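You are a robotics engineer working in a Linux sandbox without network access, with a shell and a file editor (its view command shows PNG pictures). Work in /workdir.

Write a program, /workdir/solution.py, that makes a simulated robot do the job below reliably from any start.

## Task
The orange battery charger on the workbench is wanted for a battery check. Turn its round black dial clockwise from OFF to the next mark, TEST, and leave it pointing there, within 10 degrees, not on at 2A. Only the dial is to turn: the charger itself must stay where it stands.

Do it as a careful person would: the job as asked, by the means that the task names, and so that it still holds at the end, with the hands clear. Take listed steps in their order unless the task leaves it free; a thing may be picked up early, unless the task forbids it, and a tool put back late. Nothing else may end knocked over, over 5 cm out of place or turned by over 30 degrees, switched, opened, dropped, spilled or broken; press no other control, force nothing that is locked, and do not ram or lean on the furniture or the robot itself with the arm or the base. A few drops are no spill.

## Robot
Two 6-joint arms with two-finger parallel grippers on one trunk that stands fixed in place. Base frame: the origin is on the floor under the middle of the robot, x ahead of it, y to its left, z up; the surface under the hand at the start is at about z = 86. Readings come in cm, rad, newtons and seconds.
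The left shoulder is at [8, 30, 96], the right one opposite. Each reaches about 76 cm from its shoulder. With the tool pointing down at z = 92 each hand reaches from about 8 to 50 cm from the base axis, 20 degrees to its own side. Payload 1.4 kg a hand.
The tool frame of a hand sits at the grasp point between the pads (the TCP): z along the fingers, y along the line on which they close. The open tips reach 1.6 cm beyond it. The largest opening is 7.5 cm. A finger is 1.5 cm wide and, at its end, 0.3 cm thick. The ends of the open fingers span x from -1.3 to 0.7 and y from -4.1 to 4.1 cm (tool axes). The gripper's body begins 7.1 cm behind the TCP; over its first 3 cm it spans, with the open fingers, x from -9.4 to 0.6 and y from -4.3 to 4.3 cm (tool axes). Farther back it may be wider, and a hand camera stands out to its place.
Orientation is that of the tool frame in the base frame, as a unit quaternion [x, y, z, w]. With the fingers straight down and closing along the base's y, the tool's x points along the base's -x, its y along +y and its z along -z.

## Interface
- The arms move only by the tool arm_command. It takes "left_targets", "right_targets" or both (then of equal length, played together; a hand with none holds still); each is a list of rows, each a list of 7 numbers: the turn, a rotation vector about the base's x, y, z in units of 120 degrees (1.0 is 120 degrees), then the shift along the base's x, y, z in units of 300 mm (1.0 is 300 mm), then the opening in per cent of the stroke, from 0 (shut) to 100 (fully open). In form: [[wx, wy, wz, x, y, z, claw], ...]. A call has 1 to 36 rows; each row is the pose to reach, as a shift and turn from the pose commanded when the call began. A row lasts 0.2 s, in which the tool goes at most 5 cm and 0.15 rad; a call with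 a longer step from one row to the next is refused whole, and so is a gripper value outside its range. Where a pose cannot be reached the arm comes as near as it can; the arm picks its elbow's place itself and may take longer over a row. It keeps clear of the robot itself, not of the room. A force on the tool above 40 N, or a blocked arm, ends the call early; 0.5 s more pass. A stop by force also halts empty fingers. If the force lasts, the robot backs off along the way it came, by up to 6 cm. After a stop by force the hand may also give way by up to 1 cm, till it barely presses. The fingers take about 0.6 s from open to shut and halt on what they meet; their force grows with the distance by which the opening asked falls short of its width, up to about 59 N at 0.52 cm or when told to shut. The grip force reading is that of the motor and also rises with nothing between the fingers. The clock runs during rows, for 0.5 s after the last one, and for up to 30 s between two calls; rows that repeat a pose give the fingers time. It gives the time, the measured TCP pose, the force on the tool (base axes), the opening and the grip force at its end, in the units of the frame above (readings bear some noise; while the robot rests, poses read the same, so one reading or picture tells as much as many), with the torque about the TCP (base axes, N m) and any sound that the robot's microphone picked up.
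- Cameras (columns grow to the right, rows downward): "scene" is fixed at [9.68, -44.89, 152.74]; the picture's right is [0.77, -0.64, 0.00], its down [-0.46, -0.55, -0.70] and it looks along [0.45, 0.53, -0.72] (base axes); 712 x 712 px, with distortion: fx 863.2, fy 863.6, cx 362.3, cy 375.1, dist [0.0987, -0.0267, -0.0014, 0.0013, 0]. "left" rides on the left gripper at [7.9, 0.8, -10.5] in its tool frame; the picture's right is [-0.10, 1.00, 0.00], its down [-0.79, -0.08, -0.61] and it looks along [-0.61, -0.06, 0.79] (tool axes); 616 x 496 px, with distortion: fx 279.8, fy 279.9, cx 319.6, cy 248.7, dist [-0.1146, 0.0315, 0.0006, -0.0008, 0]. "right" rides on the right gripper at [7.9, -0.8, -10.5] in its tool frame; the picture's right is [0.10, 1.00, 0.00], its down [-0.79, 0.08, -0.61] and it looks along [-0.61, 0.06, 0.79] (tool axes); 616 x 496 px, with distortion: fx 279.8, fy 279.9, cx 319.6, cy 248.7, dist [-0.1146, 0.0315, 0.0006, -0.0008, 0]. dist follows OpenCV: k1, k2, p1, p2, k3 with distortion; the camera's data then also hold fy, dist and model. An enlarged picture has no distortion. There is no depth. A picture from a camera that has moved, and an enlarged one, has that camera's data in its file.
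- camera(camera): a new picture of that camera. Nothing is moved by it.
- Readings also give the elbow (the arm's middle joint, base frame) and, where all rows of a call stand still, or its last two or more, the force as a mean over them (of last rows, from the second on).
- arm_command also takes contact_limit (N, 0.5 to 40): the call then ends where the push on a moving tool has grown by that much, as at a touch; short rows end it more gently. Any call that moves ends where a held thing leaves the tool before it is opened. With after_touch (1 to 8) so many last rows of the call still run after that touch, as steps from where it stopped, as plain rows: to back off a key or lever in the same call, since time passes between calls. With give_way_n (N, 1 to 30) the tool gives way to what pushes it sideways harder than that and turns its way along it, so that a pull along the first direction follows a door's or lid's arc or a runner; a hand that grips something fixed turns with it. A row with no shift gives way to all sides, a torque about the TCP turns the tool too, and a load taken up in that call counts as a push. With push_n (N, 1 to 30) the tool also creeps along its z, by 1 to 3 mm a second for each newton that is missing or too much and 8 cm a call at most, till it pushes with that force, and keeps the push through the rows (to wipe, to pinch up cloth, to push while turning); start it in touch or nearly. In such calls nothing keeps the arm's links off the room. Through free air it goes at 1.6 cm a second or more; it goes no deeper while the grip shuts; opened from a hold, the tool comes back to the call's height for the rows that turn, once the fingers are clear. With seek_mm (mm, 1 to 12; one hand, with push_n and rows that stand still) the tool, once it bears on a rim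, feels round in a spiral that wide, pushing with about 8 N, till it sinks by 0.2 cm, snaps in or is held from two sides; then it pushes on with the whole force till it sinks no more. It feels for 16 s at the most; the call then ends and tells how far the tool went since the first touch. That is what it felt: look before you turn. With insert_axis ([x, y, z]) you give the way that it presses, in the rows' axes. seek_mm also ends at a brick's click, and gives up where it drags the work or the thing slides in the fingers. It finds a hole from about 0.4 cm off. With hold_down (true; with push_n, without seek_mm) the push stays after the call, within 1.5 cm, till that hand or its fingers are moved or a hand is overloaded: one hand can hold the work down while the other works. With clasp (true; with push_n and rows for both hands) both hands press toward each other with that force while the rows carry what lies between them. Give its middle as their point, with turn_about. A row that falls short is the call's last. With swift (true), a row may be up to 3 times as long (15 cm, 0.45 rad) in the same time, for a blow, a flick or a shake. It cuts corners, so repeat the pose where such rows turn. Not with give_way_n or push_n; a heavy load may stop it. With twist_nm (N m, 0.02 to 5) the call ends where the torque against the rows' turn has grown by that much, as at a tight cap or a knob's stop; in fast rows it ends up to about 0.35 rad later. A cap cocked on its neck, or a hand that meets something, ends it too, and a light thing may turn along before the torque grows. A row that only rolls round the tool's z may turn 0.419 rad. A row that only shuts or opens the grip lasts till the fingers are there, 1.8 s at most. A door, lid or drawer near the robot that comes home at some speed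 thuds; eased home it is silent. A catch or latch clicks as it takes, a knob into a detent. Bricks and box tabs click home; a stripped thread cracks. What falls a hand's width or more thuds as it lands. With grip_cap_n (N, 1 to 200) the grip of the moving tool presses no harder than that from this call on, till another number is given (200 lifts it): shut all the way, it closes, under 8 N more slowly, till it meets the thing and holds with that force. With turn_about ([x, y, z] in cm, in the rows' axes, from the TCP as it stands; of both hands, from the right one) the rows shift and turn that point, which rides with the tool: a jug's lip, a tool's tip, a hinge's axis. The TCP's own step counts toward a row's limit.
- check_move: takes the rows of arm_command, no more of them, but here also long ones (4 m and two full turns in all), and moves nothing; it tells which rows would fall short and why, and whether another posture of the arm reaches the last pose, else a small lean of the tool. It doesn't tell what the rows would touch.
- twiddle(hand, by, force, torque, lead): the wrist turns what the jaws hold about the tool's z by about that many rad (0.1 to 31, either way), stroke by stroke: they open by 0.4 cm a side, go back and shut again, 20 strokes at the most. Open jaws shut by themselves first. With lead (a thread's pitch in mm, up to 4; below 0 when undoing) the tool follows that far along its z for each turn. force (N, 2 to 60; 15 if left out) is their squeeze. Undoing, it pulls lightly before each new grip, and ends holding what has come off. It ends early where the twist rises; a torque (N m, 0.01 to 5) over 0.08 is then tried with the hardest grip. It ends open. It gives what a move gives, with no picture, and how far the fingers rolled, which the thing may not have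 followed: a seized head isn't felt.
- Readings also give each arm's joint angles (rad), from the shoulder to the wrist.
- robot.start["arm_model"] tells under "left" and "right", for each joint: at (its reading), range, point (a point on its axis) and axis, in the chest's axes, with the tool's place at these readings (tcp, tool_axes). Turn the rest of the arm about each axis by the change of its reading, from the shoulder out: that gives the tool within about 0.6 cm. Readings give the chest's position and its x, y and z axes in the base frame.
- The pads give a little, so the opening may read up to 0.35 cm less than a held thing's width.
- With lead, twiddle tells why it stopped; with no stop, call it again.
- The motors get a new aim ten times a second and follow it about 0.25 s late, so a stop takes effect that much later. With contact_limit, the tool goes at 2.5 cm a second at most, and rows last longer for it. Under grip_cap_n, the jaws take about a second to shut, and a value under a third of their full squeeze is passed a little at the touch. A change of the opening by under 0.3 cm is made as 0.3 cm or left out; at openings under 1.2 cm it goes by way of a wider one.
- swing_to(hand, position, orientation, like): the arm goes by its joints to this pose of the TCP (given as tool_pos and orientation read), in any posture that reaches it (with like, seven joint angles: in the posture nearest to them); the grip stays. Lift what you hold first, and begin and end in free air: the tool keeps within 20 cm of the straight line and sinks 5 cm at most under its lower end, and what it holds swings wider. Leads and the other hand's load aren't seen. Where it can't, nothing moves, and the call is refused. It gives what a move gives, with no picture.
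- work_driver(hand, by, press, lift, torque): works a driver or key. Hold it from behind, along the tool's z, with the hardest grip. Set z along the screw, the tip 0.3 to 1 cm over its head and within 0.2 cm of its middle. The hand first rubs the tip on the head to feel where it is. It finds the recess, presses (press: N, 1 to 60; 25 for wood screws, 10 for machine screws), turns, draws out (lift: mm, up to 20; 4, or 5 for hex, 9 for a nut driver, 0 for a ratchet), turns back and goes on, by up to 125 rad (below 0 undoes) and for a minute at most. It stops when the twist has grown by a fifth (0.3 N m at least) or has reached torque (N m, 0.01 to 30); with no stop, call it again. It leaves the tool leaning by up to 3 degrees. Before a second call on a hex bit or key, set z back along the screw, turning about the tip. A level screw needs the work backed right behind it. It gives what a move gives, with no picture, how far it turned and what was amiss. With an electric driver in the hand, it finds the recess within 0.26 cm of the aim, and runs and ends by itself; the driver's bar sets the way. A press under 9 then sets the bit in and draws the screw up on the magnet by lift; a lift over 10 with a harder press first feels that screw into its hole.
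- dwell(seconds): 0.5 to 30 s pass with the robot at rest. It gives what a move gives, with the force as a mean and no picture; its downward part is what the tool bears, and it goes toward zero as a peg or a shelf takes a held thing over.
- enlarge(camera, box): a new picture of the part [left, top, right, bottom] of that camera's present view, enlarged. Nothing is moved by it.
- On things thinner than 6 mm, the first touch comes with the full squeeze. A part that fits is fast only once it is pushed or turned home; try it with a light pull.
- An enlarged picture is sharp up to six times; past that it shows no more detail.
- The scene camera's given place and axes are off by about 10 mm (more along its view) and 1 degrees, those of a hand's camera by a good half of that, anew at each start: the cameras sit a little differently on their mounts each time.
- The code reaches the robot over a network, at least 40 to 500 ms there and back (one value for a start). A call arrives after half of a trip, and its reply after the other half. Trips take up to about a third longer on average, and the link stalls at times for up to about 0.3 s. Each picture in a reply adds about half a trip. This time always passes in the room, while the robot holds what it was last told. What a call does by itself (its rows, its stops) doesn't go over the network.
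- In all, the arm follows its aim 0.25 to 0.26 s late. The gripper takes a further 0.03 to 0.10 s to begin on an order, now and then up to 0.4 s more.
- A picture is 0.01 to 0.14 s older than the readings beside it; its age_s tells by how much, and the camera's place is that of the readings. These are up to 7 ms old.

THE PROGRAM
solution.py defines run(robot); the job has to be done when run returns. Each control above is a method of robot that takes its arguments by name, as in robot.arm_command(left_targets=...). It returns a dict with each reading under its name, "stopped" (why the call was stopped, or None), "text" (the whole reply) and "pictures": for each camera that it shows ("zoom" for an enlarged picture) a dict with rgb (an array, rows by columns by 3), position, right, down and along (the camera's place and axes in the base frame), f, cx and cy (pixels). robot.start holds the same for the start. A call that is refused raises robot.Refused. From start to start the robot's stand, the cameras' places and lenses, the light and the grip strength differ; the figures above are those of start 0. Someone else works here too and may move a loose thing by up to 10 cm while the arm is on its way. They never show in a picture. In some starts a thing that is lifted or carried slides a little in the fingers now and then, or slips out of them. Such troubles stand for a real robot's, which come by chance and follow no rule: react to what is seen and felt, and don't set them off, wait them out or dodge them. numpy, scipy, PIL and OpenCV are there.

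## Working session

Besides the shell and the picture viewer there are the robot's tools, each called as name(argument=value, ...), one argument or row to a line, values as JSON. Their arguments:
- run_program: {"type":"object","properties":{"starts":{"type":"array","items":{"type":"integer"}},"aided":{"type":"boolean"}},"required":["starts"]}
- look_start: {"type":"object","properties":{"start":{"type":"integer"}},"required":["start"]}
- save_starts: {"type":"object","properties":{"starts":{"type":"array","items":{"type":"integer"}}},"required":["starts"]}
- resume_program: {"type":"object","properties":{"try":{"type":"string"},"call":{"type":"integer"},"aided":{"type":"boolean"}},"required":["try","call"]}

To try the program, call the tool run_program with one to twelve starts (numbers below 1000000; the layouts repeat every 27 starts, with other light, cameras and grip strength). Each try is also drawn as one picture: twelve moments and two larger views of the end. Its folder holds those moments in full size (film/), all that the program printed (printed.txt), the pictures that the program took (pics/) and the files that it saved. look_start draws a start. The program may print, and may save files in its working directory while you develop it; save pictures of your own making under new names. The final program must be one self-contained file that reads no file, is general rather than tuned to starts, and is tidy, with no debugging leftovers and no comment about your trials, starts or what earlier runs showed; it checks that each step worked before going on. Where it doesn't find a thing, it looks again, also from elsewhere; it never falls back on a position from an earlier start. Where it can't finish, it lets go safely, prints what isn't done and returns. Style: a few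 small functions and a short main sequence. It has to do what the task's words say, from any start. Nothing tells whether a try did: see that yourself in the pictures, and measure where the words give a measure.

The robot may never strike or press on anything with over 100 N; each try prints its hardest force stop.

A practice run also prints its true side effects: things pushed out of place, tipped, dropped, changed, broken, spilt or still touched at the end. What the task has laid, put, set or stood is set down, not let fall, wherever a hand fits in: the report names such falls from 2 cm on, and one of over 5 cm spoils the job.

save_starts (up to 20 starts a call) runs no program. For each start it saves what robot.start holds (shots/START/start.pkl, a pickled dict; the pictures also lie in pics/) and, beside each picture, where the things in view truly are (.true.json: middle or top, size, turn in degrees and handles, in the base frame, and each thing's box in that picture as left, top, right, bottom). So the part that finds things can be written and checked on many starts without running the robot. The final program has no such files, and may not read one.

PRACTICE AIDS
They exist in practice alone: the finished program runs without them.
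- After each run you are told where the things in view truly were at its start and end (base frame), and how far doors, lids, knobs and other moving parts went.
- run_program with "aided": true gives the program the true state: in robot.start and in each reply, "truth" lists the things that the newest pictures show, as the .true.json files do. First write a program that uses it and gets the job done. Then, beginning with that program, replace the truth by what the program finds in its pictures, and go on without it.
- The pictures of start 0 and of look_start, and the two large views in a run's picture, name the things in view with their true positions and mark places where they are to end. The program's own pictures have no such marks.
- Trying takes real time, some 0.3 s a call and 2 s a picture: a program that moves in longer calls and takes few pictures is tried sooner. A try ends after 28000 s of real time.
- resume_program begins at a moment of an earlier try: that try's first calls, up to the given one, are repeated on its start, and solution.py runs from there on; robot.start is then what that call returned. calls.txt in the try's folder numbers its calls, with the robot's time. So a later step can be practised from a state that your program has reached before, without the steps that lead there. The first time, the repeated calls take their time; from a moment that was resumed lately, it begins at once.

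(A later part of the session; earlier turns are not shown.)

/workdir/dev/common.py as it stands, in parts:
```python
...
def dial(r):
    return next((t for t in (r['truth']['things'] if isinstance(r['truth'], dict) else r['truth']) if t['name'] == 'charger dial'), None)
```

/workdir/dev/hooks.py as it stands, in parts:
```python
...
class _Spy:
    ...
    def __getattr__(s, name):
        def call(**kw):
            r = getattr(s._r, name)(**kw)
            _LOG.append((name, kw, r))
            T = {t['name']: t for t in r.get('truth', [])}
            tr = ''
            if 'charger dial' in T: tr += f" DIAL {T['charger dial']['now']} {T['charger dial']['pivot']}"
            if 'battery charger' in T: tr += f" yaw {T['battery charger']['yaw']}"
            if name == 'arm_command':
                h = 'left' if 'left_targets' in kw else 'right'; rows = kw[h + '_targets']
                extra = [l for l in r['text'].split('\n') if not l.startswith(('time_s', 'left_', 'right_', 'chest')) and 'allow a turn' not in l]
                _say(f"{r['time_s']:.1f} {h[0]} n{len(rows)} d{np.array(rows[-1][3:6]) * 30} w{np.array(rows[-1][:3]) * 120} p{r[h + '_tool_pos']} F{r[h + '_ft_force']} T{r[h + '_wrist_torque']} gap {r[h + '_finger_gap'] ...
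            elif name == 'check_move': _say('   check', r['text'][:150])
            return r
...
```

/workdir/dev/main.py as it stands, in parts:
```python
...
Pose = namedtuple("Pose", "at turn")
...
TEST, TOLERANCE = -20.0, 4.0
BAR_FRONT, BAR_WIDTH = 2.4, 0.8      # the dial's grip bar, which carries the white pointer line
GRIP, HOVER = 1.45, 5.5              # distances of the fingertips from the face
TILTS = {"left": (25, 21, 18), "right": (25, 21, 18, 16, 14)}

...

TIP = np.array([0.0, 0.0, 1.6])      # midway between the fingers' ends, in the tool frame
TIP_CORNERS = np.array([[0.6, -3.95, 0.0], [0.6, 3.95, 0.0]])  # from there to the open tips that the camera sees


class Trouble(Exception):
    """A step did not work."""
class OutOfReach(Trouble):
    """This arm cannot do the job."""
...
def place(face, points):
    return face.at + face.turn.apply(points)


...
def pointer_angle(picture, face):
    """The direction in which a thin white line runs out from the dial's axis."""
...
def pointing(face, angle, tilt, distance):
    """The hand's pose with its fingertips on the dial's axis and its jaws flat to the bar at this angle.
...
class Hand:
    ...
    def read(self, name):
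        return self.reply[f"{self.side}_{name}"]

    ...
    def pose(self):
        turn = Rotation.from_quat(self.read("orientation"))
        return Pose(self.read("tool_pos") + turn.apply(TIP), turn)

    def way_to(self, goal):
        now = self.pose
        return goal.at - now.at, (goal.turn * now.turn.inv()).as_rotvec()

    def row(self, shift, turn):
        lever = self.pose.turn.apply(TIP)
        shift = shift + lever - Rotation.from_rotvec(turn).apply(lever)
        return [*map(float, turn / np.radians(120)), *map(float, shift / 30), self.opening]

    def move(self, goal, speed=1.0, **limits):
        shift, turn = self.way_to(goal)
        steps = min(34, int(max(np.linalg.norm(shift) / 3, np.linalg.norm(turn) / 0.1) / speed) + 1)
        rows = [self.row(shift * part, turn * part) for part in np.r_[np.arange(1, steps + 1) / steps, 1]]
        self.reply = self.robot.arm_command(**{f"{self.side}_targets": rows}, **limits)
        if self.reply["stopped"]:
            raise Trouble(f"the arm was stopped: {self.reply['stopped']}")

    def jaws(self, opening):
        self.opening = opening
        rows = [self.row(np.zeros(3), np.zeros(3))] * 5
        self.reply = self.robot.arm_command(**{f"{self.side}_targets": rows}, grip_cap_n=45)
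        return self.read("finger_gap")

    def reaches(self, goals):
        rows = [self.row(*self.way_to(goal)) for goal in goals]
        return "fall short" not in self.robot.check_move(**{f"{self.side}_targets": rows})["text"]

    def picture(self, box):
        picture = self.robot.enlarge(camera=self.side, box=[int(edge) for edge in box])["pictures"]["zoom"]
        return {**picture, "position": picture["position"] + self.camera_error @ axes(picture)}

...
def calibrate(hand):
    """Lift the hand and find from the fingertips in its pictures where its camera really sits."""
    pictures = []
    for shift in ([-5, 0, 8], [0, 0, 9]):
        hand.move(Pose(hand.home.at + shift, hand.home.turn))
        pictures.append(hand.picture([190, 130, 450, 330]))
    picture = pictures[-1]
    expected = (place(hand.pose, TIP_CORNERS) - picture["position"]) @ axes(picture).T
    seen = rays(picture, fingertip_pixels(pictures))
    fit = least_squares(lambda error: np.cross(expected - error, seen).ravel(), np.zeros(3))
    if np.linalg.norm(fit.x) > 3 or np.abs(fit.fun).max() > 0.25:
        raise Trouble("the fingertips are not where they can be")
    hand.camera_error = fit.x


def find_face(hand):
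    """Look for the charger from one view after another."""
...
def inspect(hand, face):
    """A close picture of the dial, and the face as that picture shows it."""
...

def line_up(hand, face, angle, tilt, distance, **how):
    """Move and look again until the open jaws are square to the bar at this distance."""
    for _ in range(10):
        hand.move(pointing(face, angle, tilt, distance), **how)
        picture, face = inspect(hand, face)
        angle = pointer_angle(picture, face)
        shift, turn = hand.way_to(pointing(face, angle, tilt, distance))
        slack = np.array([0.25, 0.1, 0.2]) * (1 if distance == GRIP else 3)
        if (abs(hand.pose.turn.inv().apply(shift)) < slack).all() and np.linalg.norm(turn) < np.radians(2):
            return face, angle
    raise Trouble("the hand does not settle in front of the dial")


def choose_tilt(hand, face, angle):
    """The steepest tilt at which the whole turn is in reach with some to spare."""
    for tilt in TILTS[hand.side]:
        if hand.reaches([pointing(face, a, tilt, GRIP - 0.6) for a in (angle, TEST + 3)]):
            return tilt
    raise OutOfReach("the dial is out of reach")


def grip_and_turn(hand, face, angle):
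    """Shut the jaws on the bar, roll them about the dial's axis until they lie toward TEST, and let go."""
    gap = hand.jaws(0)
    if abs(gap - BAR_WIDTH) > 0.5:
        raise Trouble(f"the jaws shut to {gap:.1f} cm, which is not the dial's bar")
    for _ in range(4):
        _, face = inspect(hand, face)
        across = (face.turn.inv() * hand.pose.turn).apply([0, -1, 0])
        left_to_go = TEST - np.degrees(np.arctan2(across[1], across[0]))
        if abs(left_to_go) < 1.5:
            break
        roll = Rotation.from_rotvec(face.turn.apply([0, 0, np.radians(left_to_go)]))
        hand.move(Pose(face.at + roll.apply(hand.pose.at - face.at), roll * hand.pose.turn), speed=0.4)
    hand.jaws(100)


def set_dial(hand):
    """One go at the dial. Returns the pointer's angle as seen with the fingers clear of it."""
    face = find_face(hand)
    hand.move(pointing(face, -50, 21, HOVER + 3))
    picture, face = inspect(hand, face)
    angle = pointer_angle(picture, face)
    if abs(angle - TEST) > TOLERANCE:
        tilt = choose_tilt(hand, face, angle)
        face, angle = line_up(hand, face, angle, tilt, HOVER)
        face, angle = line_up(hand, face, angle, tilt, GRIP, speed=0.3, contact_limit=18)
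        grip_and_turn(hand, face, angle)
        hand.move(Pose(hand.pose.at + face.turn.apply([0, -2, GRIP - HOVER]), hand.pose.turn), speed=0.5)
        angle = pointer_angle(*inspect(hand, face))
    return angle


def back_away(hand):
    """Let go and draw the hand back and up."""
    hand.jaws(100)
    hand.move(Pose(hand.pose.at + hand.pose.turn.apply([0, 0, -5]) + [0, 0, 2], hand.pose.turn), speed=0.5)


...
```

run_program(
  starts=[2,0,3],
  aided=true,
)

```text
start 2: the program ran to its end; ended at 45 s after 44 calls; force stops 0; side effects: none; picture: runs/007_start2/film.png
truly, at the start (base frame, cm): charger dial middle [67.3, -0.1, 92.9], turned to -60.0 degrees (shut -60.0, open 60.0); black charger clamp middle [49.0, 28.6, 86.9], turned -90.0 degrees; red charger clamp middle [51.0, -13.4, 86.9], turned -90.0 degrees; black charger lead middle [60.2, 27.1, 86.4]; right workbench drawer middle [56.1, -35.5, 73.5], slid to 0.0 (shut 0.0, open 56.5); yellow bolt tub middle [62.0, -38.0, 88.8], turned -90.0 degrees; brake fluid test pen middle [63.5, 28.4, 87.0], turned -90.0 degrees; test pen key middle [63.5, 34.5, 88.0], slid to -0.0 (shut 0.0, open 0.2); relay tester key middle [65.8, 46.0, 89.0], slid to -0.0 (shut 0.0, open 0.2); bench vice jaw middle [30.5, -60.0, 93.0], slid to 0.0 (shut 0.0, open 8.0); brass hose union middle [71.0, 24.1, 87.2], turned -90.0 degrees; relay tester middle [69.0, 46.0, 87.9], turned -90.0 degrees; red charger lead middle [63.8, -4.4, 86.4]; breather valve middle [75.0, 32.1, 87.2], turned -90.0 degrees; car battery middle [75.0, -38.0, 97.0], turned -90.0 degrees; fuse tester key middle [65.8, 58.0, 89.0], slid to -0.0 (shut 0.0, open 0.2)
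truly, at the end (base frame, cm): charger dial middle [67.3, -0.1, 92.9], turned to -19.7 degrees (shut -60.0, open 60.0); black charger clamp middle [49.0, 28.6, 86.9], turned -90.0 degrees; red charger clamp middle [51.0, -13.4, 86.9], turned -90.0 degrees; right workbench drawer middle [56.1, -35.5, 73.5], slid to 0.0 (shut 0.0, open 56.5); yellow bolt tub middle [62.0, -38.0, 88.8], turned -90.0 degrees; black charger lead middle [60.2, 27.1, 86.4]; test pen key middle [63.5, 34.5, 88.0], slid to -0.0 (shut 0.0, open 0.2); brake fluid test pen middle [63.5, 28.4, 87.0], turned -90.0 degrees; bench vice jaw middle [30.5, -60.0, 93.0], slid to 0.0 (shut 0.0, open 8.0); relay tester key middle [65.8, 46.0, 89.0], slid to -0.0 (shut 0.0, open 0.2); middle workbench drawer middle [56.1, 15.0, 73.5], slid to 0.0 (shut 0.0, open 56.5); brass hose union middle [71.0, 24.1, 87.2], turned -90.0 degrees; red charger lead middle [63.8, -4.4, 86.4]; relay tester middle [69.0, 46.0, 87.9], turned -90.0 degrees; car battery middle [75.0, -38.0, 97.0], turned -90.0 degrees; breather valve middle [75.0, 32.1, 87.2], turned -90.0 degrees
truly, parts that move: charger dial turns from -60 (shut) to 60 (open) degrees: -60 at the start, -60 to -19.7 on the way, -19.7 at the end; right workbench drawer slides from 0 (shut) to 565 (open) mm: 0 at the start, 0 to 0 on the way, 0 at the end; test pen key slides from 0 (shut) to 2 (open) mm: -0 at the start, -0 to -0 on the way, -0 at the end; relay tester key slides from 0 (shut) to 2 (open) mm: -0 at the start, -0 to -0 on the way, -0 at the end; bench vice jaw slides from 0 (shut) to 80 (open) mm: 0 at the start, 0 to 0 on the way, 0 at the end; fuse tester key slides from 0 (shut) to 2 (open) mm: -0 at the start, -0 to -0 on the way, -0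 at the end; bath start key slides from 0 (shut) to 2 (open) mm: -0 at the start, -0 to -0 on the way, -0 at the end; middle workbench drawer slides from 0 (shut) to 565 (open) mm: 0 at the start, 0 to 0 on the way, 0 at the end
The pointer is +1.0 degrees from TEST.

start 0: the program ran to its end; ended at 44 s after 45 calls; force stops 0; side effects: none; picture: runs/007_start0/film.png
truly, at the start (base frame, cm): charger dial middle [72.3, -5.1, 92.9], turned to -60.0 degrees (shut -60.0, open 60.0); black charger clamp middle [54.0, 23.6, 86.9], turned -90.0 degrees; red charger clamp middle [56.0, -18.4, 86.9], turned -90.0 degrees; black charger lead middle [65.2, 22.1, 86.4]; right workbench drawer middle [61.1, -40.5, 73.5], slid to 0.0 (shut 0.0, open 56.5); test pen key middle [68.5, 29.5, 88.0], slid to -0.0 (shut 0.0, open 0.2); brake fluid test pen middle [68.5, 23.4, 87.0], turned -90.0 degrees; yellow bolt tub middle [67.0, -43.0, 88.8], turned -90.0 degrees; relay tester key middle [70.8, 41.0, 89.0], slid to -0.0 (shut 0.0, open 0.2); middle workbench drawer middle [61.1, 10.0, 73.5], slid to 0.0 (shut 0.0, open 56.5); red charger lead middle [68.8, -9.4, 86.4]; relay tester middle [74.0, 41.0, 87.9], turned -90.0 degrees; brass hose union middle [76.0, 19.1, 87.2], turned -90.0 degrees; fuse tester key middle [70.8, 53.0, 89.0], slid to -0.0 (shut 0.0, open 0.2); left workbench drawer middle [61.1, 60.5, 73.5], slid to 0.0 (shut 0.0, open 56.5); breather valve middle [80.0, 27.1, 87.2], turned -90.0 degrees
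truly, at the end (base frame, cm): charger dial middle [72.0, -5.0, 92.9], turned to -20.0 degrees (shut -60.0, open 60.0); black charger clamp middle [54.0, 23.6, 86.9], turned -90.0 degrees; red charger clamp middle [56.0, -18.4, 86.9], turned -90.0 degrees; right workbench drawer middle [61.1, -40.5, 73.5], slid to 0.0 (shut 0.0, open 56.5); black charger lead middle [65.2, 22.2, 86.4]; yellow bolt tub middle [67.0, -43.0, 88.8], turned -90.0 degrees; test pen key middle [68.5, 29.5, 88.0], slid to -0.0 (shut 0.0, open 0.2); brake fluid test pen middle [68.5, 23.4, 87.0], turned -90.0 degrees; relay tester key middle [70.8, 41.0, 89.0], slid to -0.0 (shut 0.0, open 0.2); red charger lead middle [68.8, -9.3, 86.4]; relay tester middle [74.0, 41.0, 87.9], turned -90.0 degrees; middle workbench drawer middle [61.1, 10.0, 73.5], slid to 0.0 (shut 0.0, open 56.5); brass hose union middle [76.0, 19.1, 87.2], turned -90.0 degrees; fuse tester key middle [70.8, 53.0, 89.0], slid to -0.0 (shut 0.0, open 0.2); breather valve middle [80.0, 27.1, 87.2], turned -90.0 degrees; car battery middle [80.0, -43.0, 97.0], turned -90.0 degrees
truly, parts that move: charger dial turns from -60 (shut) to 60 (open) degrees: -60 at the start, -60 to -20 on the way, -20 at the end; right workbench drawer slides from 0 (shut) to 565 (open) mm: 0 at the start, 0 to 0 on the way, 0 at the end; test pen key slides from 0 (shut) to 2 (open) mm: -0 at the start, -0 to -0 on the way, -0 at the end; relay tester key slides from 0 (shut) to 2 (open) mm: -0 at the start, -0 to -0 on the way, -0 at the end; middle workbench drawer slides from 0 (shut) to 565 (open) mm: 0 at the start, 0 to 0 on the way, 0 at the end; fuse tester key slides from 0 (shut) to 2 (open) mm: -0 at the start, -0 to -0 on the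 way, -0 at the end; left workbench drawer slides from 0 (shut) to 565 (open) mm: 0 at the start, 0 to 0 on the way, 0 at the end; bath start key slides from 0 (shut) to 2 (open) mm: -0 at the start, -0 to -0 on the way, -0 at the end
The pointer is +0.0 degrees from TEST.

start 3: the program ran to its end; ended at 44 s after 33 calls; force stops 0; side effects: none; picture: runs/007_start3/film.png
truly, at the start (base frame, cm): charger dial middle [72.3, -5.1, 92.9], turned to -60.0 degrees (shut -60.0, open 60.0); black charger clamp middle [54.0, 23.6, 86.9], turned -90.0 degrees; red charger clamp middle [56.0, -18.4, 86.9], turned -90.0 degrees; black charger lead middle [65.2, 22.1, 86.4]; right workbench drawer middle [61.1, -40.5, 73.5], slid to 0.0 (shut 0.0, open 56.5); test pen key middle [68.5, 29.5, 88.0], slid to -0.0 (shut 0.0, open 0.2); brake fluid test pen middle [68.5, 23.4, 87.0], turned -90.0 degrees; yellow bolt tub middle [67.0, -43.0, 88.8], turned -90.0 degrees; relay tester key middle [70.8, 41.0, 89.0], slid to -0.0 (shut 0.0, open 0.2); red charger lead middle [68.8, -9.4, 86.4]; relay tester middle [74.0, 41.0, 87.9], turned -90.0 degrees; brass hose union middle [76.0, 19.1, 87.2], turned -90.0 degrees; fuse tester key middle [70.8, 53.0, 89.0], slid to -0.0 (shut 0.0, open 0.2); breather valve middle [80.0, 27.1, 87.2], turned -90.0 degrees; fuse tester middle [74.0, 53.0, 87.9], turned -90.0 degrees; car battery middle [80.0, -43.0, 97.0], turned -90.0 degrees
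truly, at the end (base frame, cm): charger dial middle [72.2, -5.1, 92.9], turned to -19.6 degrees (shut -60.0, open 60.0); red charger clamp middle [56.0, -18.4, 86.9], turned -90.0 degrees; black charger clamp middle [54.0, 23.6, 86.9], turned -90.0 degrees; right workbench drawer middle [61.1, -40.5, 73.5], slid to 0.0 (shut 0.0, open 56.5); black charger lead middle [65.2, 22.1, 86.4]; yellow bolt tub middle [67.0, -43.0, 88.8], turned -90.0 degrees; test pen key middle [68.5, 29.5, 88.0], slid to -0.0 (shut 0.0, open 0.2); brake fluid test pen middle [68.5, 23.4, 87.0], turned -90.0 degrees; relay tester key middle [70.8, 41.0, 89.0], slid to -0.0 (shut 0.0, open 0.2); red charger lead middle [68.8, -9.4, 86.4]; relay tester middle [74.0, 41.0, 87.9], turned -90.0 degrees; brass hose union middle [76.0, 19.1, 87.2], turned -90.0 degrees; fuse tester key middle [70.8, 53.0, 89.0], slid to -0.0 (shut 0.0, open 0.2); breather valve middle [80.0, 27.1, 87.2], turned -90.0 degrees; car battery middle [80.0, -43.0, 97.0], turned -90.0 degrees; fuse tester middle [74.0, 53.0, 87.9], turned -90.0 degrees
truly, parts that move: charger dial turns from -60 (shut) to 60 (open) degrees: -60 at the start, -60 to -19.5 on the way, -19.6 at the end; right workbench drawer slides from 0 (shut) to 565 (open) mm: 0 at the start, 0 to 0 on the way, 0 at the end; test pen key slides from 0 (shut) to 2 (open) mm: -0 at the start, -0 to -0 on the way, -0 at the end; relay tester key slides from 0 (shut) to 2 (open) mm: -0 at the start, -0 to -0 on the way, -0 at the end; fuse tester key slides from 0 (shut) to 2 (open) mm: -0 at the start, -0 to -0 on the way, -0 at the end; middle workbench drawer slides from 0 (shut) to 565 (open) mm: 0 at the start, 0 to 0 on the way, 0 at the end;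 bath start key slides from 0 (shut) to 2 (open) mm: -0 at the start, -0 to -0 on the way, -0 at the end
The pointer is +0.8 degrees from TEST.
```

```bash
cd /workdir; cat > dev/show.sh <<'E'
#!/bin/bash
# compact view of a dev log
grep -v '^ *pointer' "$1/dev.txt" | sed -e 's/ T\[[^]]*\]//' -e 's/roll,tilt,side//' -e 's/tip in face/tip/' -e 's/^ *face \[[^]]*\] \[[^]]*\]/      /' -e 's/  */ /g' | awk '/^ tip/{printf "%s\n",$0; next}{printf "%s%s", (NR>1 && !done ? "" : ""), $0; print ""}' | tail -n +${2:-1}
E
chmod +x dev/show.sh; for s in 2 0 3; do dev/show.sh runs/007_start$s 5; echo; done; grep -h face runs/007_start{0,3}/dev.txt | sed -n '1p;8p;$p'
```

```text
9.3 l n10 d[ 11.71 -7.57 -13.25] w[-49.23 -5.97 4.36] p[58.03, 0.48, 91.33] F[-4.7, 2.1, 0.9] gap 7.49 0.1 elb 1.868 DIAL -60.0 [68.2, -0.1, 92.9] yaw -90.0
 tip [ 0.13 1.46 -9.45] [-48.8 21.3 -0.8]
 check every row is in reach
10.8 l n3 d[4.04 0.21 1.26] w[-10.83 1.77 -3.1 ] p[62.4, 0.64, 93.24] F[-2.9, 2.0, 1.5] gap 7.49 0.0 elb 1.686 DIAL -60.0 [68.2, -0.1, 92.9] yaw -90.0
 tip [ 0.11 -0.59 -5.02] [-59.5 23.9 0.7]
12.0 l n2 d[-0.48 0.13 -0.54] w[ 0.07 1.11 -0.62] p[62.21, 0.49, 93.12] F[1.0, -1.3, 1.1] gap 7.49 0.0 elb 1.688 DIAL -60.0 [68.2, -0.1, 92.9] yaw -90.0
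 tip [ 0.31 -0.43 -5.24] [-59.7 25. 0.9]
13.2 l n2 d[-0.26 0.3 -0.4 ] w[0.07 0.65 0.42] p[61.87, 0.72, 92.34] F[1.5, 0.5, 0.9] gap 7.49 0.2 elb 1.705 DIAL -60.0 [68.2, -0.1, 92.9] yaw -90.0
 tip [ 0.07 0.38 -5.58] [-60.1 25.4 -0.6]
15.8 l n6 d[ 4.14 -0.02 0.24] w[ 0.8 -0.7 0.04] p[65.73, 0.75, 92.71] F[-1.6, 0.7, 1.3] gap 7.49 0.0 elb 1.485 DIAL -60.0 [68.2, -0.1, 92.9] yaw -90.0
 tip [ 0.08 0.02 -1.75] [-59.9 25.4 -1.4]
17.0 l n2 d[ 0.29 0.07 -0.02] w[ 0.54 -1.31 -0.27] p[65.94, 0.81, 92.38] F[-3.5, 1.7, 1.4] gap 7.49 0.0 elb 1.48 DIAL -60.0 [68.2, -0.1, 92.9] yaw -90.0
 tip [ 0.03 0.34 -1.56] [-59. 25.3 -0.9]
18.3 l n2 d[0.11 0.03 0.33] w[ 0.59 -0.84 -0.17] p[65.95, 0.82, 92.38] F[-3.7, 0.9, 0.9] gap 7.49 0.0 elb 1.478 DIAL -60.0 [68.2, -0.1, 92.9] yaw -90.0
 tip [ 0.03 0.38 -1.54] [-58.2 25.4 -0.2]
19.7 l n3 d[0.09 0.03 0.35] w[-2.19 -0.33 0.3 ] p[66.26, 0.82, 93.37] F[0.3, -0.2, 1.9] gap 7.49 0.1 elb 1.478 DIAL -60.0 [68.2, -0.1, 92.9] yaw -90.0
 tip [ 0.02 -0.7 -1.19] [-59. 24.3 2.4]
21.1 l n3 d[-0.28 0.01 -0.64] w[-0.71 2.25 0.55] p[66.22, 0.85, 93.21] F[1.1, -1.4, 0.7] gap 7.49 0.0 elb 1.48 DIAL -60.0 [68.2, -0.1, 92.9] yaw -90.0
 tip [-0.05 -0.53 -1.18] [-60.8 24.3 0.9]
22.4 l n2 d[-0.28 -0.04 -0.5 ] w[ 0.17 1.04 -0.2 ] p[65.9, 0.93, 92.46] F[-1.1, -0.8, -1.5] gap 7.49 0.0 elb 1.491 DIAL -60.0 [68.2, -0.1, 92.9] yaw -90.0
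 tip [-0.16 0.26 -1.52] [-61.4 25. -1.1]
23.8 l n3 d[ 0.07 -0.16 0.26] w[ 2.15 -0.89 -0.55] p[65.74, 0.96, 91.9] F[-3.7, 1.1, -0.1] gap 7.49 0.0 elb 1.491 DIAL -60.0 [68.2, -0.1, 92.9] yaw -90.0
 tip [-0.28 0.9 -1.62] [-59.1 25.5 -0.9]
25.2 l n3 d[ 0.18 -0.28 0.85] w[-1.83 -0.85 0.05] p[65.91, 0.78, 92.49] F[-3.2, 1.0, 0.0] gap 7.49 0.1 elb 1.484 DIAL -60.0 [68.2, -0.1, 92.9] yaw -90.0
 tip [-0.17 0.3 -1.43] [-60. 25.1 -0.6]
26.4 l n2 d[-0.02 -0.16 0.28] w[-0.75 -0.5 -0.21] p[65.97, 0.66, 92.81] F[-1.3, 0.6, 0.7] gap 7.49 0.1 elb 1.484 DIAL -60.0 [68.2, -0.1, 92.9] yaw -90.0
 tip [-0.12 -0.06 -1.33] [-60.5 24.7 0.3]
30.0 l n5 d[0. 0. 0.] w[0. 0. 0.] p[65.94, 0.63, 92.76] F[-1.4, -0.1, 1.6] gap 0.89 39.6 elb 1.482 DIAL -60.0 [68.2, -0.1, 92.9] yaw -90.0
 tip [-0.03 -0.06 -1.36] [-59.4 24.7 0.6]
34.6 l n19 d[-0. -0.39 0.3 ] w[39.61 -1.05 -1.19] p[65.95, 0.34, 93.15] F[-4.5, 3.0, -2.5] gap 0.89 39.7 elb 1.173 DIAL -22.1 [68.2, -0.1, 92.9] yaw -90.0
 tip [-0.03 -0.01 -1.38] [-21. 25. 0.7]
36.8 l n5 d[0. 0. 0.] w[0. 0. 0.] p[65.94, 0.33, 93.17] F[-3.2, 1.6, -0.5] gap 7.49 0.0 elb 1.173 heard: click DIAL -19.7 [68.2, -0.1, 92.9] yaw -90.0
38.4 l n5 d[-3.98 0.1 2.13] w[0. 0. 0.] p[62.14, 0.25, 94.57] F[5.6, -2.3, -1.1] gap 7.49 0.0 elb 1.37 DIAL -19.7 [68.2, -0.1, 92.9] yaw -90.0
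 tip [ 0.07 -1.4 -5.21] [-20.1 25.8 0.8]
40.2 l n5 d[0. 0. 0.] w[0. 0. 0.] p[62.13, 0.24, 94.56] F[6.1, -3.6, 0.3] gap 7.49 0.2 elb 1.37 DIAL -19.7 [68.2, -0.1, 92.9] yaw -90.0
42.0 l n6 d[-4.43 0.9 4.15] w[0. 0. 0.] p[57.94, 1.02, 98.99] F[3.6, -2.1, 0.4] gap 7.49 0.1 elb 1.543 DIAL -19.7 [68.2, -0.1, 92.9] yaw -90.0
45.2 l n13 d[-18.24 29.28 -0.41] w[ 20.19 62.66 -10.43] p[39.21, 30.19, 99.2] F[-1.6, 0.0, -0.6] gap 7.49 0.1 elb 1.283 DIAL -19.7 [68.2, -0.1, 92.9]

8.8 l n10 d[ 16.56 -13.7 -11.03] w[-50.13 -8.85 1.61] p[63.01, -5.62, 94.29] F[-5.5, 3.0, 0.9] gap 7.49 0.0 elb 1.454 DIAL -60.0 [73.2, -5.1, 92.9] yaw -90.0
 tip [ 0.99 0.15 -8.51] [-49.5 22.5 -0.1]
 check left hand would fall short: row 2 (row 2: the arm is stretched; short by 0.3 cm and 0.14 rad; no clear posture reaches the last pose from here; it doe
 check every row is in reach
10.2 l n3 d[3.02 0.96 0.15] w[-11.1 -0.73 0.77] p[66.08, -4.78, 94.22] F[-5.0, 3.1, 0.8] gap 7.49 0.1 elb 1.365 DIAL -60.0 [73.2, -5.1, 92.9] yaw -90.0
 tip [ 0.25 0.14 -5.33] [-60.9 21.2 -1.1]
12.7 l n6 d[3.87 0.16 0.33] w[ 1.23 -1.05 -0.28] p[70.04, -4.86, 95.16] F[-7.1, 3.3, 0.9] gap 7.49 0.0 elb 1.086 DIAL -60.0 [73.2, -5.1, 92.9] yaw -90.0
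 tip [ 0.42 -0.79 -1.32] [-60.3 20.7 0.9]
14.0 l n3 d[-0.08 0.42 -0.77] w[0.16 0.89 0.22] p[70.14, -4.53, 94.75] F[0.9, -0.6, 0.7] gap 7.49 0.0 elb 1.089 DIAL -60.0 [73.2, -5.1, 92.9] yaw -90.0
 tip [ 0.05 -0.39 -1.26] [-60.5 20.2 0.2]
15.1 l n2 d[-0.16 0.07 -0.39] w[ 0.34 0.51 -0.57] p[70.0, -4.43, 94.19] F[1.8, -1.6, 0.7] gap 7.49 0.1 elb 1.1 DIAL -60.0 [73.2, -5.1, 92.9] yaw -90.0
 tip [-0.07 0.24 -1.42] [-59.7 22.4 0.7]
16.4 l n3 d[-0.06 -0.1 0.21] w[-2.18 -0.14 1.44] p[69.83, -4.3, 93.54] F[-0.9, -0.1, -0.2] gap 7.49 0.0 elb 1.122 DIAL -60.0 [73.2, -5.1, 92.9] yaw -90.0
 tip [-0.43 0.91 -1.44] [-61.5 20.3 -1.3]
17.7 l n3 d[-0.06 -0.4 0.9 ] w[ 1.38 -0.72 -1.18] p[69.79, -4.5, 93.78] F[-4.3, 1.9, -0.1] gap 7.49 0.0 elb 1.115 DIAL -60.0 [73.2, -5.1, 92.9] yaw -90.0
 tip [-0.19 0.69 -1.52] [-60.9 21.2 -1.1]
19.0 l n3 d[ 0.03 -0.19 0.68] w[ 1.47 -1.03 -0.29] p[69.89, -4.59, 94.21] F[-3.5, 2.1, -1.1] gap 7.49 0.0 elb 1.1 DIAL -60.0 [73.2, -5.1, 92.9] yaw -90.0
 tip [-0.18 0.26 -1.35] [-59.1 21.1 0.1]
20.1 l n2 d[-0.12 -0.18 0.24] w[-0.66 0.04 0.07] p[69.81, -4.79, 94.25] F[1.8, -1.5, -2.1] gap 7.49 0.1 elb 1.1 DIAL -60.0 [73.2, -5.1, 92.9] yaw -90.0
 tip [-0.02 0.26 -1.44] [-58.6 21.6 0.9]
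21.4 l n3 d[-0.03 -0.03 0.25] w[-2.35 0.48 0.83] p[69.76, -5.0, 94.4] F[0.3, -0.3, -0.1] gap 7.49 0.0 elb 1.1 DIAL -60.0 [73.2, -5.1, 92.9] yaw -90.0
 tip [ 0.23 0.08 -1.36] [-61.4 19.1 -0.6]
22.6 l n3 d[-0.07 0.28 0.1 ] w[ 1.07 0.4 -1.84] p[69.61, -5.02, 94.33] F[4.3, -2.4, -1.4] gap 7.49 0.0 elb 1.1 DIAL -60.0 [73.2, -5.1, 92.9] yaw -90.0
 tip [ 0.6 0.22 -1.81] [-60.8 22.3 -0.3]
23.8 l n2 d[0.35 0.56 0.22] w[ 0.38 -0.87 1.02] p[69.89, -4.53, 94.46] F[4.9, -2.4, -1.9] gap 7.49 0.1 elb 1.101 DIAL -60.0 [73.2, -5.1, 92.9] yaw -90.0
 tip [ 0.11 0.09 -1.53] [-60.2 22.1 -0.2]
27.5 l n5 d[0. 0. 0.] w[0. 0. 0.] p[69.94, -4.39, 94.5] F[4.2, -2.0, 0.3] gap 0.9 45.1 elb 1.101 DIAL -60.0 [73.2, -5.1, 92.9] yaw -90.0
 tip [-0.08 0.02 -1.46] [-60. 21.7 -0. ]
32.0 l n19 d[-0.02 -0.32 0.31] w[39.92 -0.93 2.11] p[69.78, -4.92, 94.74] F[-5.3, 3.3, -4.0] gap 0.9 45.2 elb 0.696 DIAL -21.8 [73.0, -5.0, 92.9] yaw -91.0
 tip [-0.04 -0.06 -1.45] [-21.5 21.3 0.1]
33.1 l n2 d[-0. -0.02 0.01] w[ 1.53 -0.08 0.06] p[69.81, -4.93, 94.72] F[-10.0, 6.9, -5.0] gap 0.9 45.0 elb 0.66 heard: click DIAL -20.0 [73.0, -5.0, 92.9] yaw -91.0
 tip [-0.03 -0.08 -1.48] [-19.8 21.5 0. ]
35.3 l n5 d[0. 0. 0.] w[0. 0. 0.] p[70.05, -4.54, 95.66] F[1.5, -1.1, -0.5] gap 7.49 0.0 elb 0.63 DIAL -20.0 [73.0, -5.0, 92.9] yaw -91.0
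36.8 l n5 d[-4.15 0.08 1.77] w[0. 0. 0.] p[65.95, -4.37, 96.74] F[6.5, -4.6, -0.7] gap 7.49 0.1 elb 1.019 DIAL -20.0 [73.0, -5.0, 92.9] yaw -91.0
 tip [-0.63 -2.18 -5.33] [-17.8 20.9 -0.7]
38.5 l n5 d[0. 0. 0.] w[0. 0. 0.] p[65.95, -4.37, 96.74] F[6.4, -4.5, -0.1] gap 7.49 0.1 elb 1.019 DIAL -20.0 [73.0, -5.0, 92.9] yaw -91.0
40.1 l n5 d[-4.7 0.73 3.53] w[0. 0. 0.] p[61.25, -3.69, 100.51] F[8.1, -4.6, 0.0] gap 7.49 0.1 elb 1.272 DIAL -20.0 [73.0, -5.0, 92.9] yaw -91.0
43.6 l n15 d[-21.46 33.82 -1.84] w[17.33 69.92 -8.75] p[39.63, 30.09, 99.67] F[-3.5, -1.0, -1.4] gap 7.49 0.1 elb 1.265 DIAL -20.0 [73.0, -5.0, 92.9]

10.9 l n11 d[ 17.04 -13.41 -9.17] w[-50.98 -12.07 4.62] p[63.71, -5.45, 96.0] F[-4.6, 1.9, 0.7] gap 7.51 0.0 elb 1.421 DIAL -60.0 [73.2, -5.1, 92.9] yaw -90.0
 tip [ 0.4 -0.61 -7.38] [-48.5 20.6 -0.3]
 check left hand would fall short: row 2 (row 2: the arm is stretched; short by 0.2 cm and 0.087 rad; no clear posture reaches the last pose from here; it do
 check every row is in reach
13.2 l n3 d[ 1.91 0.48 -0.61] w[-10.07 -0.13 -0.98] p[65.5, -5.13, 95.01] F[-4.9, 3.2, 1.9] gap 7.51 0.1 elb 1.391 DIAL -60.0 [73.2, -5.1, 92.9] yaw -90.0
 tip [ 0.08 0.4 -5.53] [-58.7 21.4 -0.2]
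14.8 l n2 d[-0. 0.09 0.38] w[-1.08 -0.42 0.23] p[65.63, -5.01, 95.38] F[-1.1, -0.1, 0.6] gap 7.51 0.0 elb 1.391 DIAL -60.0 [73.2, -5.1, 92.9] yaw -90.0
 tip [-0.04 0.04 -5.39] [-59.2 21.1 0.4]
17.7 l n6 d[3.93 0.07 0.23] w[-0.16 0.3 0.23] p[69.67, -4.98, 96.39] F[-8.6, 4.5, 1.6] gap 7.51 0.1 elb 1.114 DIAL -60.0 [73.2, -5.1, 92.9] yaw -90.0
 tip [-0.05 -1.02 -1.3 ] [-60.3 20.6 0.7]
19.5 l n3 d[-0.1 -0.09 -1.01] w[-0.26 0.77 -0.06] p[69.66, -5.04, 95.61] F[-2.4, 0.7, 1.8] gap 7.51 0.1 elb 1.114 DIAL -60.0 [73.2, -5.1, 92.9] yaw -90.0
 tip [-0.02 -0.25 -1.34] [-60.6 20.9 -0.2]
21.1 l n2 d[-0.1 -0.03 -0.25] w[ 0.09 -0.09 -0.19] p[69.64, -5.09, 95.37] F[-2.1, 1.1, 1.9] gap 7.51 0.1 elb 1.114 DIAL -60.0 [73.2, -5.1, 92.9] yaw -90.0
 tip [-0.03 0.05 -1.35] [-60.3 21.1 0. ]
25.1 l n5 d[0. 0. 0.] w[0. 0. 0.] p[69.63, -5.11, 95.32] F[-2.1, 0.5, 1.9] gap 0.89 38.4 elb 1.114 DIAL -60.0 [73.2, -5.1, 92.9] yaw -90.0
 tip [ 0.04 0.06 -1.39] [-60.6 21.1 -0.2]
30.2 l n19 d[-0.01 -0.25 0.26] w[40.5 1.04 2.04] p[69.74, -5.71, 95.55] F[-1.1, 1.5, -0.7] gap 0.89 38.1 elb 0.663 DIAL -22.8 [73.2, -5.1, 92.9] yaw -90.0
 tip [-0.03 0.03 -1.35] [-23. 20.7 0.5]
32.0 l n3 d[-0. -0.03 0.01] w[3.2 0.08 0.16] p[70.11, -5.52, 95.75] F[-1.8, 3.8, -1.9] gap 0.89 38.2 elb 0.552 heard: click DIAL -19.5 [73.2, -5.1, 92.9] yaw -90.0
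 tip [-0.01 -0.02 -1.36] [-19.9 20.4 0.4]
34.7 l n5 d[0. 0. 0.] w[0. 0. 0.] p[69.63, -5.26, 94.06] F[3.0, -1.3, -0.2] gap 7.48 0.1 elb 0.579 DIAL -19.6 [73.2, -5.1, 92.9] yaw -90.0
36.4 l n5 d[-4.14 -0.05 1.8 ] w[0. 0. 0.] p[65.33, -5.09, 95.16] F[6.1, -3.8, -1.0] gap 7.48 0.0 elb 0.988 DIAL -19.6 [73.2, -5.1, 92.9] yaw -90.0
 tip [-0.78 0.44 -5.74] [-16.4 22.9 -1. ]
38.6 l n5 d[0. 0. 0.] w[0. 0. 0.] p[65.32, -5.1, 95.17] F[6.5, -3.8, -1.2] gap 7.48 0.0 elb 0.99 DIAL -19.6 [73.2, -5.1, 92.9] yaw -90.0
40.4 l n5 d[-4.71 0.4 3.63] w[0. 0. 0.] p[60.79, -4.73, 99.02] F[5.6, -4.2, 0.9] gap 7.48 0.0 elb 1.227 DIAL -19.6 [73.2, -5.1, 92.9] yaw -90.0
44.2 l n15 d[-20.84 34.77 -0.31] w[ 14.4 69.1 -12.11] p[39.73, 29.55, 99.77] F[-3.7, -0.2, -1.8] gap 7.48 0.0 elb 1.267 DIAL -19.6 [73.2, -5.1, 92.9]

      face [73.01 -5.31 94.44] [-0.2 -2.3 -1.2] tip in face [ 0.99  0.15 -8.51] roll,tilt,side [-49.5  22.5  -0.1]
      face [72.71 -5.35 94.32] [ 0.2 -3.  -1.6] tip in face [-0.18  0.26 -1.35] roll,tilt,side [-59.1  21.1   0.1]
      face [72.56 -5.83 95.4 ] [-2.  -3.   1.5] tip in face [-0.78  0.44 -5.74] roll,tilt,side [-16.4  22.9  -1. ]
```

```bash
cd /workdir; python - <<'E'
s=open('dev/main.py').read()
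s=s.replace('''TIP = np.array([0.0, 0.0, 1.6])      # midway between the fingers' ends, in the tool frame
TIP_CORNERS = np.array([[0.6, -3.95, 0.0], [0.6, 3.95, 0.0]])  # from there to the open tips that the camera sees
''','''TIP = np.array([0.6, 0.0, 1.6])      # midway between the fingertips, in the tool frame
TIP_SPREAD = np.array([0.0, 3.95, 0.0])
''').replace("place(hand.pose, TIP_CORNERS)","place(hand.pose, [-TIP_SPREAD, TIP_SPREAD])")
s=s.replace("GRIP, HOVER = 1.45, 5.5 ","GRIP, HOVER = 1.65, 5.0 ")
a=s.index("    def way_to(self, goal):"); b=s.index("    def picture(self, box):")
s=s[:a]+'''    def way_to(self, goal):
        """The turn and the shift that lead to this pose."""
        now = self.pose
        return np.array([(goal.turn * now.turn.inv()).as_rotvec(), goal.at - now.at])

    def targets(self, ways):
        lever = self.pose.turn.apply(TIP)
        rows = [np.r_[turn / np.radians(120), (shift + lever - Rotation.from_rotvec(turn).apply(lever)) / 30,
                      self.opening].tolist() for turn, shift in ways]
        return {f"{self.side}_targets": rows}

    def move(self, *goals, speed=1.0, **limits):
        ways = [np.zeros((2, 3))]
        for way in map(self.way_to, goals):
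            steps = (np.linalg.norm(way - ways[-1], axis=1) / [0.1, 3]).max() / speed
            ways.extend(np.linspace(ways[-1], way, min(int(steps) + 2, 36 // len(goals)))[1:])
        self.reply = self.robot.arm_command(**self.targets(ways[1:] + ways[-1:]), **limits)
        if self.reply["stopped"]:
            raise Trouble(f"the arm was stopped: {self.reply['stopped']}")

    def jaws(self, opening):
        self.opening = opening
        self.reply = self.robot.arm_command(**self.targets(np.zeros((3, 2, 3))), grip_cap_n=45)
        return self.read("finger_gap")

    def reaches(self, *goals):
        return "fall short" not in self.robot.check_move(**self.targets(map(self.way_to, goals)))["text"]

'''+s[b:]
a=s.index("def line_up("); b=s.index("def back_away(")
s=s[:a]+'''def choose_tilt(hand, face, angle):
    """The steepest tilt at which the whole turn is in reach with some to spare."""
    for tilt in TILTS[hand.side]:
        if hand.reaches(*(pointing(face, a, tilt, GRIP - 0.6) for a in (angle, TEST + 3))):
            return tilt
    raise OutOfReach("the dial is out of reach")


def line_up(hand, face, angle, tilt):
    """Move and look again until the open jaws stand square on either side of the bar.

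    Each move ends with a roll in the direction of the coming turn. That takes up the joints' friction
    the same way every time, so the hand lands where it is sent and later does not tug at the charger.
    """
    run_up = RUN_UP * np.sign(TEST - angle)
    for attempt in range(10):
        distance = GRIP if attempt else HOVER
        hand.move(*(pointing(face, a, tilt, distance) for a in (angle - run_up, angle)), speed=0.5, contact_limit=22)
        picture, face = inspect(hand, face)
        angle = pointer_angle(picture, face)
        turn, shift = hand.way_to(pointing(face, angle, tilt, GRIP))
        along, across, _ = hand.pose.turn.inv().apply(shift)
        misses = abs(np.array([along, across, face.turn.inv().apply(shift)[2], np.linalg.norm(turn)]))
        if (misses < np.array([0.3, 0.1, 0.15, 0.035]) * (1 + attempt / 6)).all():
            return face
    raise Trouble("the hand does not settle at the dial")


def grip_and_turn(hand, face):
    """Shut the jaws on the bar, roll them about the dial's axis until they lie toward TEST, and let go."""
    gap = hand.jaws(0)
    if abs(gap - BAR_WIDTH) > 0.5:
        raise Trouble(f"the jaws shut to {gap:.1f} cm, which is not the dial's bar")
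    for _ in range(3):
        _, face = inspect(hand, face)
        across = (face.turn.inv() * hand.pose.turn).apply([0, -1, 0])
        left_to_go = TEST - np.degrees(np.arctan2(across[1], across[0]))
        if abs(left_to_go) < 3:
            break
        roll = Rotation.from_rotvec(face.turn.apply([0, 0, np.radians(left_to_go)]))
        hand.move(Pose(face.at + roll.apply(hand.pose.at - face.at), roll * hand.pose.turn), speed=0.4)
    hand.jaws(100)


def set_dial(hand):
    """One go at the dial. Returns the pointer's angle as seen with the fingers clear of it."""
    face = find_face(hand)
    hand.move(pointing(face, -50, 21, 2 * HOVER))
    picture, face = inspect(hand, face)
    angle = pointer_angle(picture, face)
    if abs(angle - TEST) > TOLERANCE:
        face = line_up(hand, face, angle, choose_tilt(hand, face, angle))
        grip_and_turn(hand, face)
        hand.move(Pose(hand.pose.at + face.turn.apply([0, -2, GRIP - HOVER]), hand.pose.turn), speed=0.5)
        angle = pointer_angle(*inspect(hand, face))
    return angle


'''+s[b:]
s=s.replace("TILTS = {","RUN_UP = 12                          # degrees of roll that lead up to the grip\nTILTS = {")
open('dev/main.py','w').write(s)
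h=open('dev/hooks.py').read()
h=h.replace("""elb {r[h + '_joint angles'][3]}\"""","""q {np.round(r[h + '_joint angles'], 3)[[0, 1, 3]].tolist()}\"""")
open('dev/hooks.py','w').write(h)
E
cat dev/main.py dev/hooks.py > solution.py; python -c "import solution"
```

```text
(no output)
```

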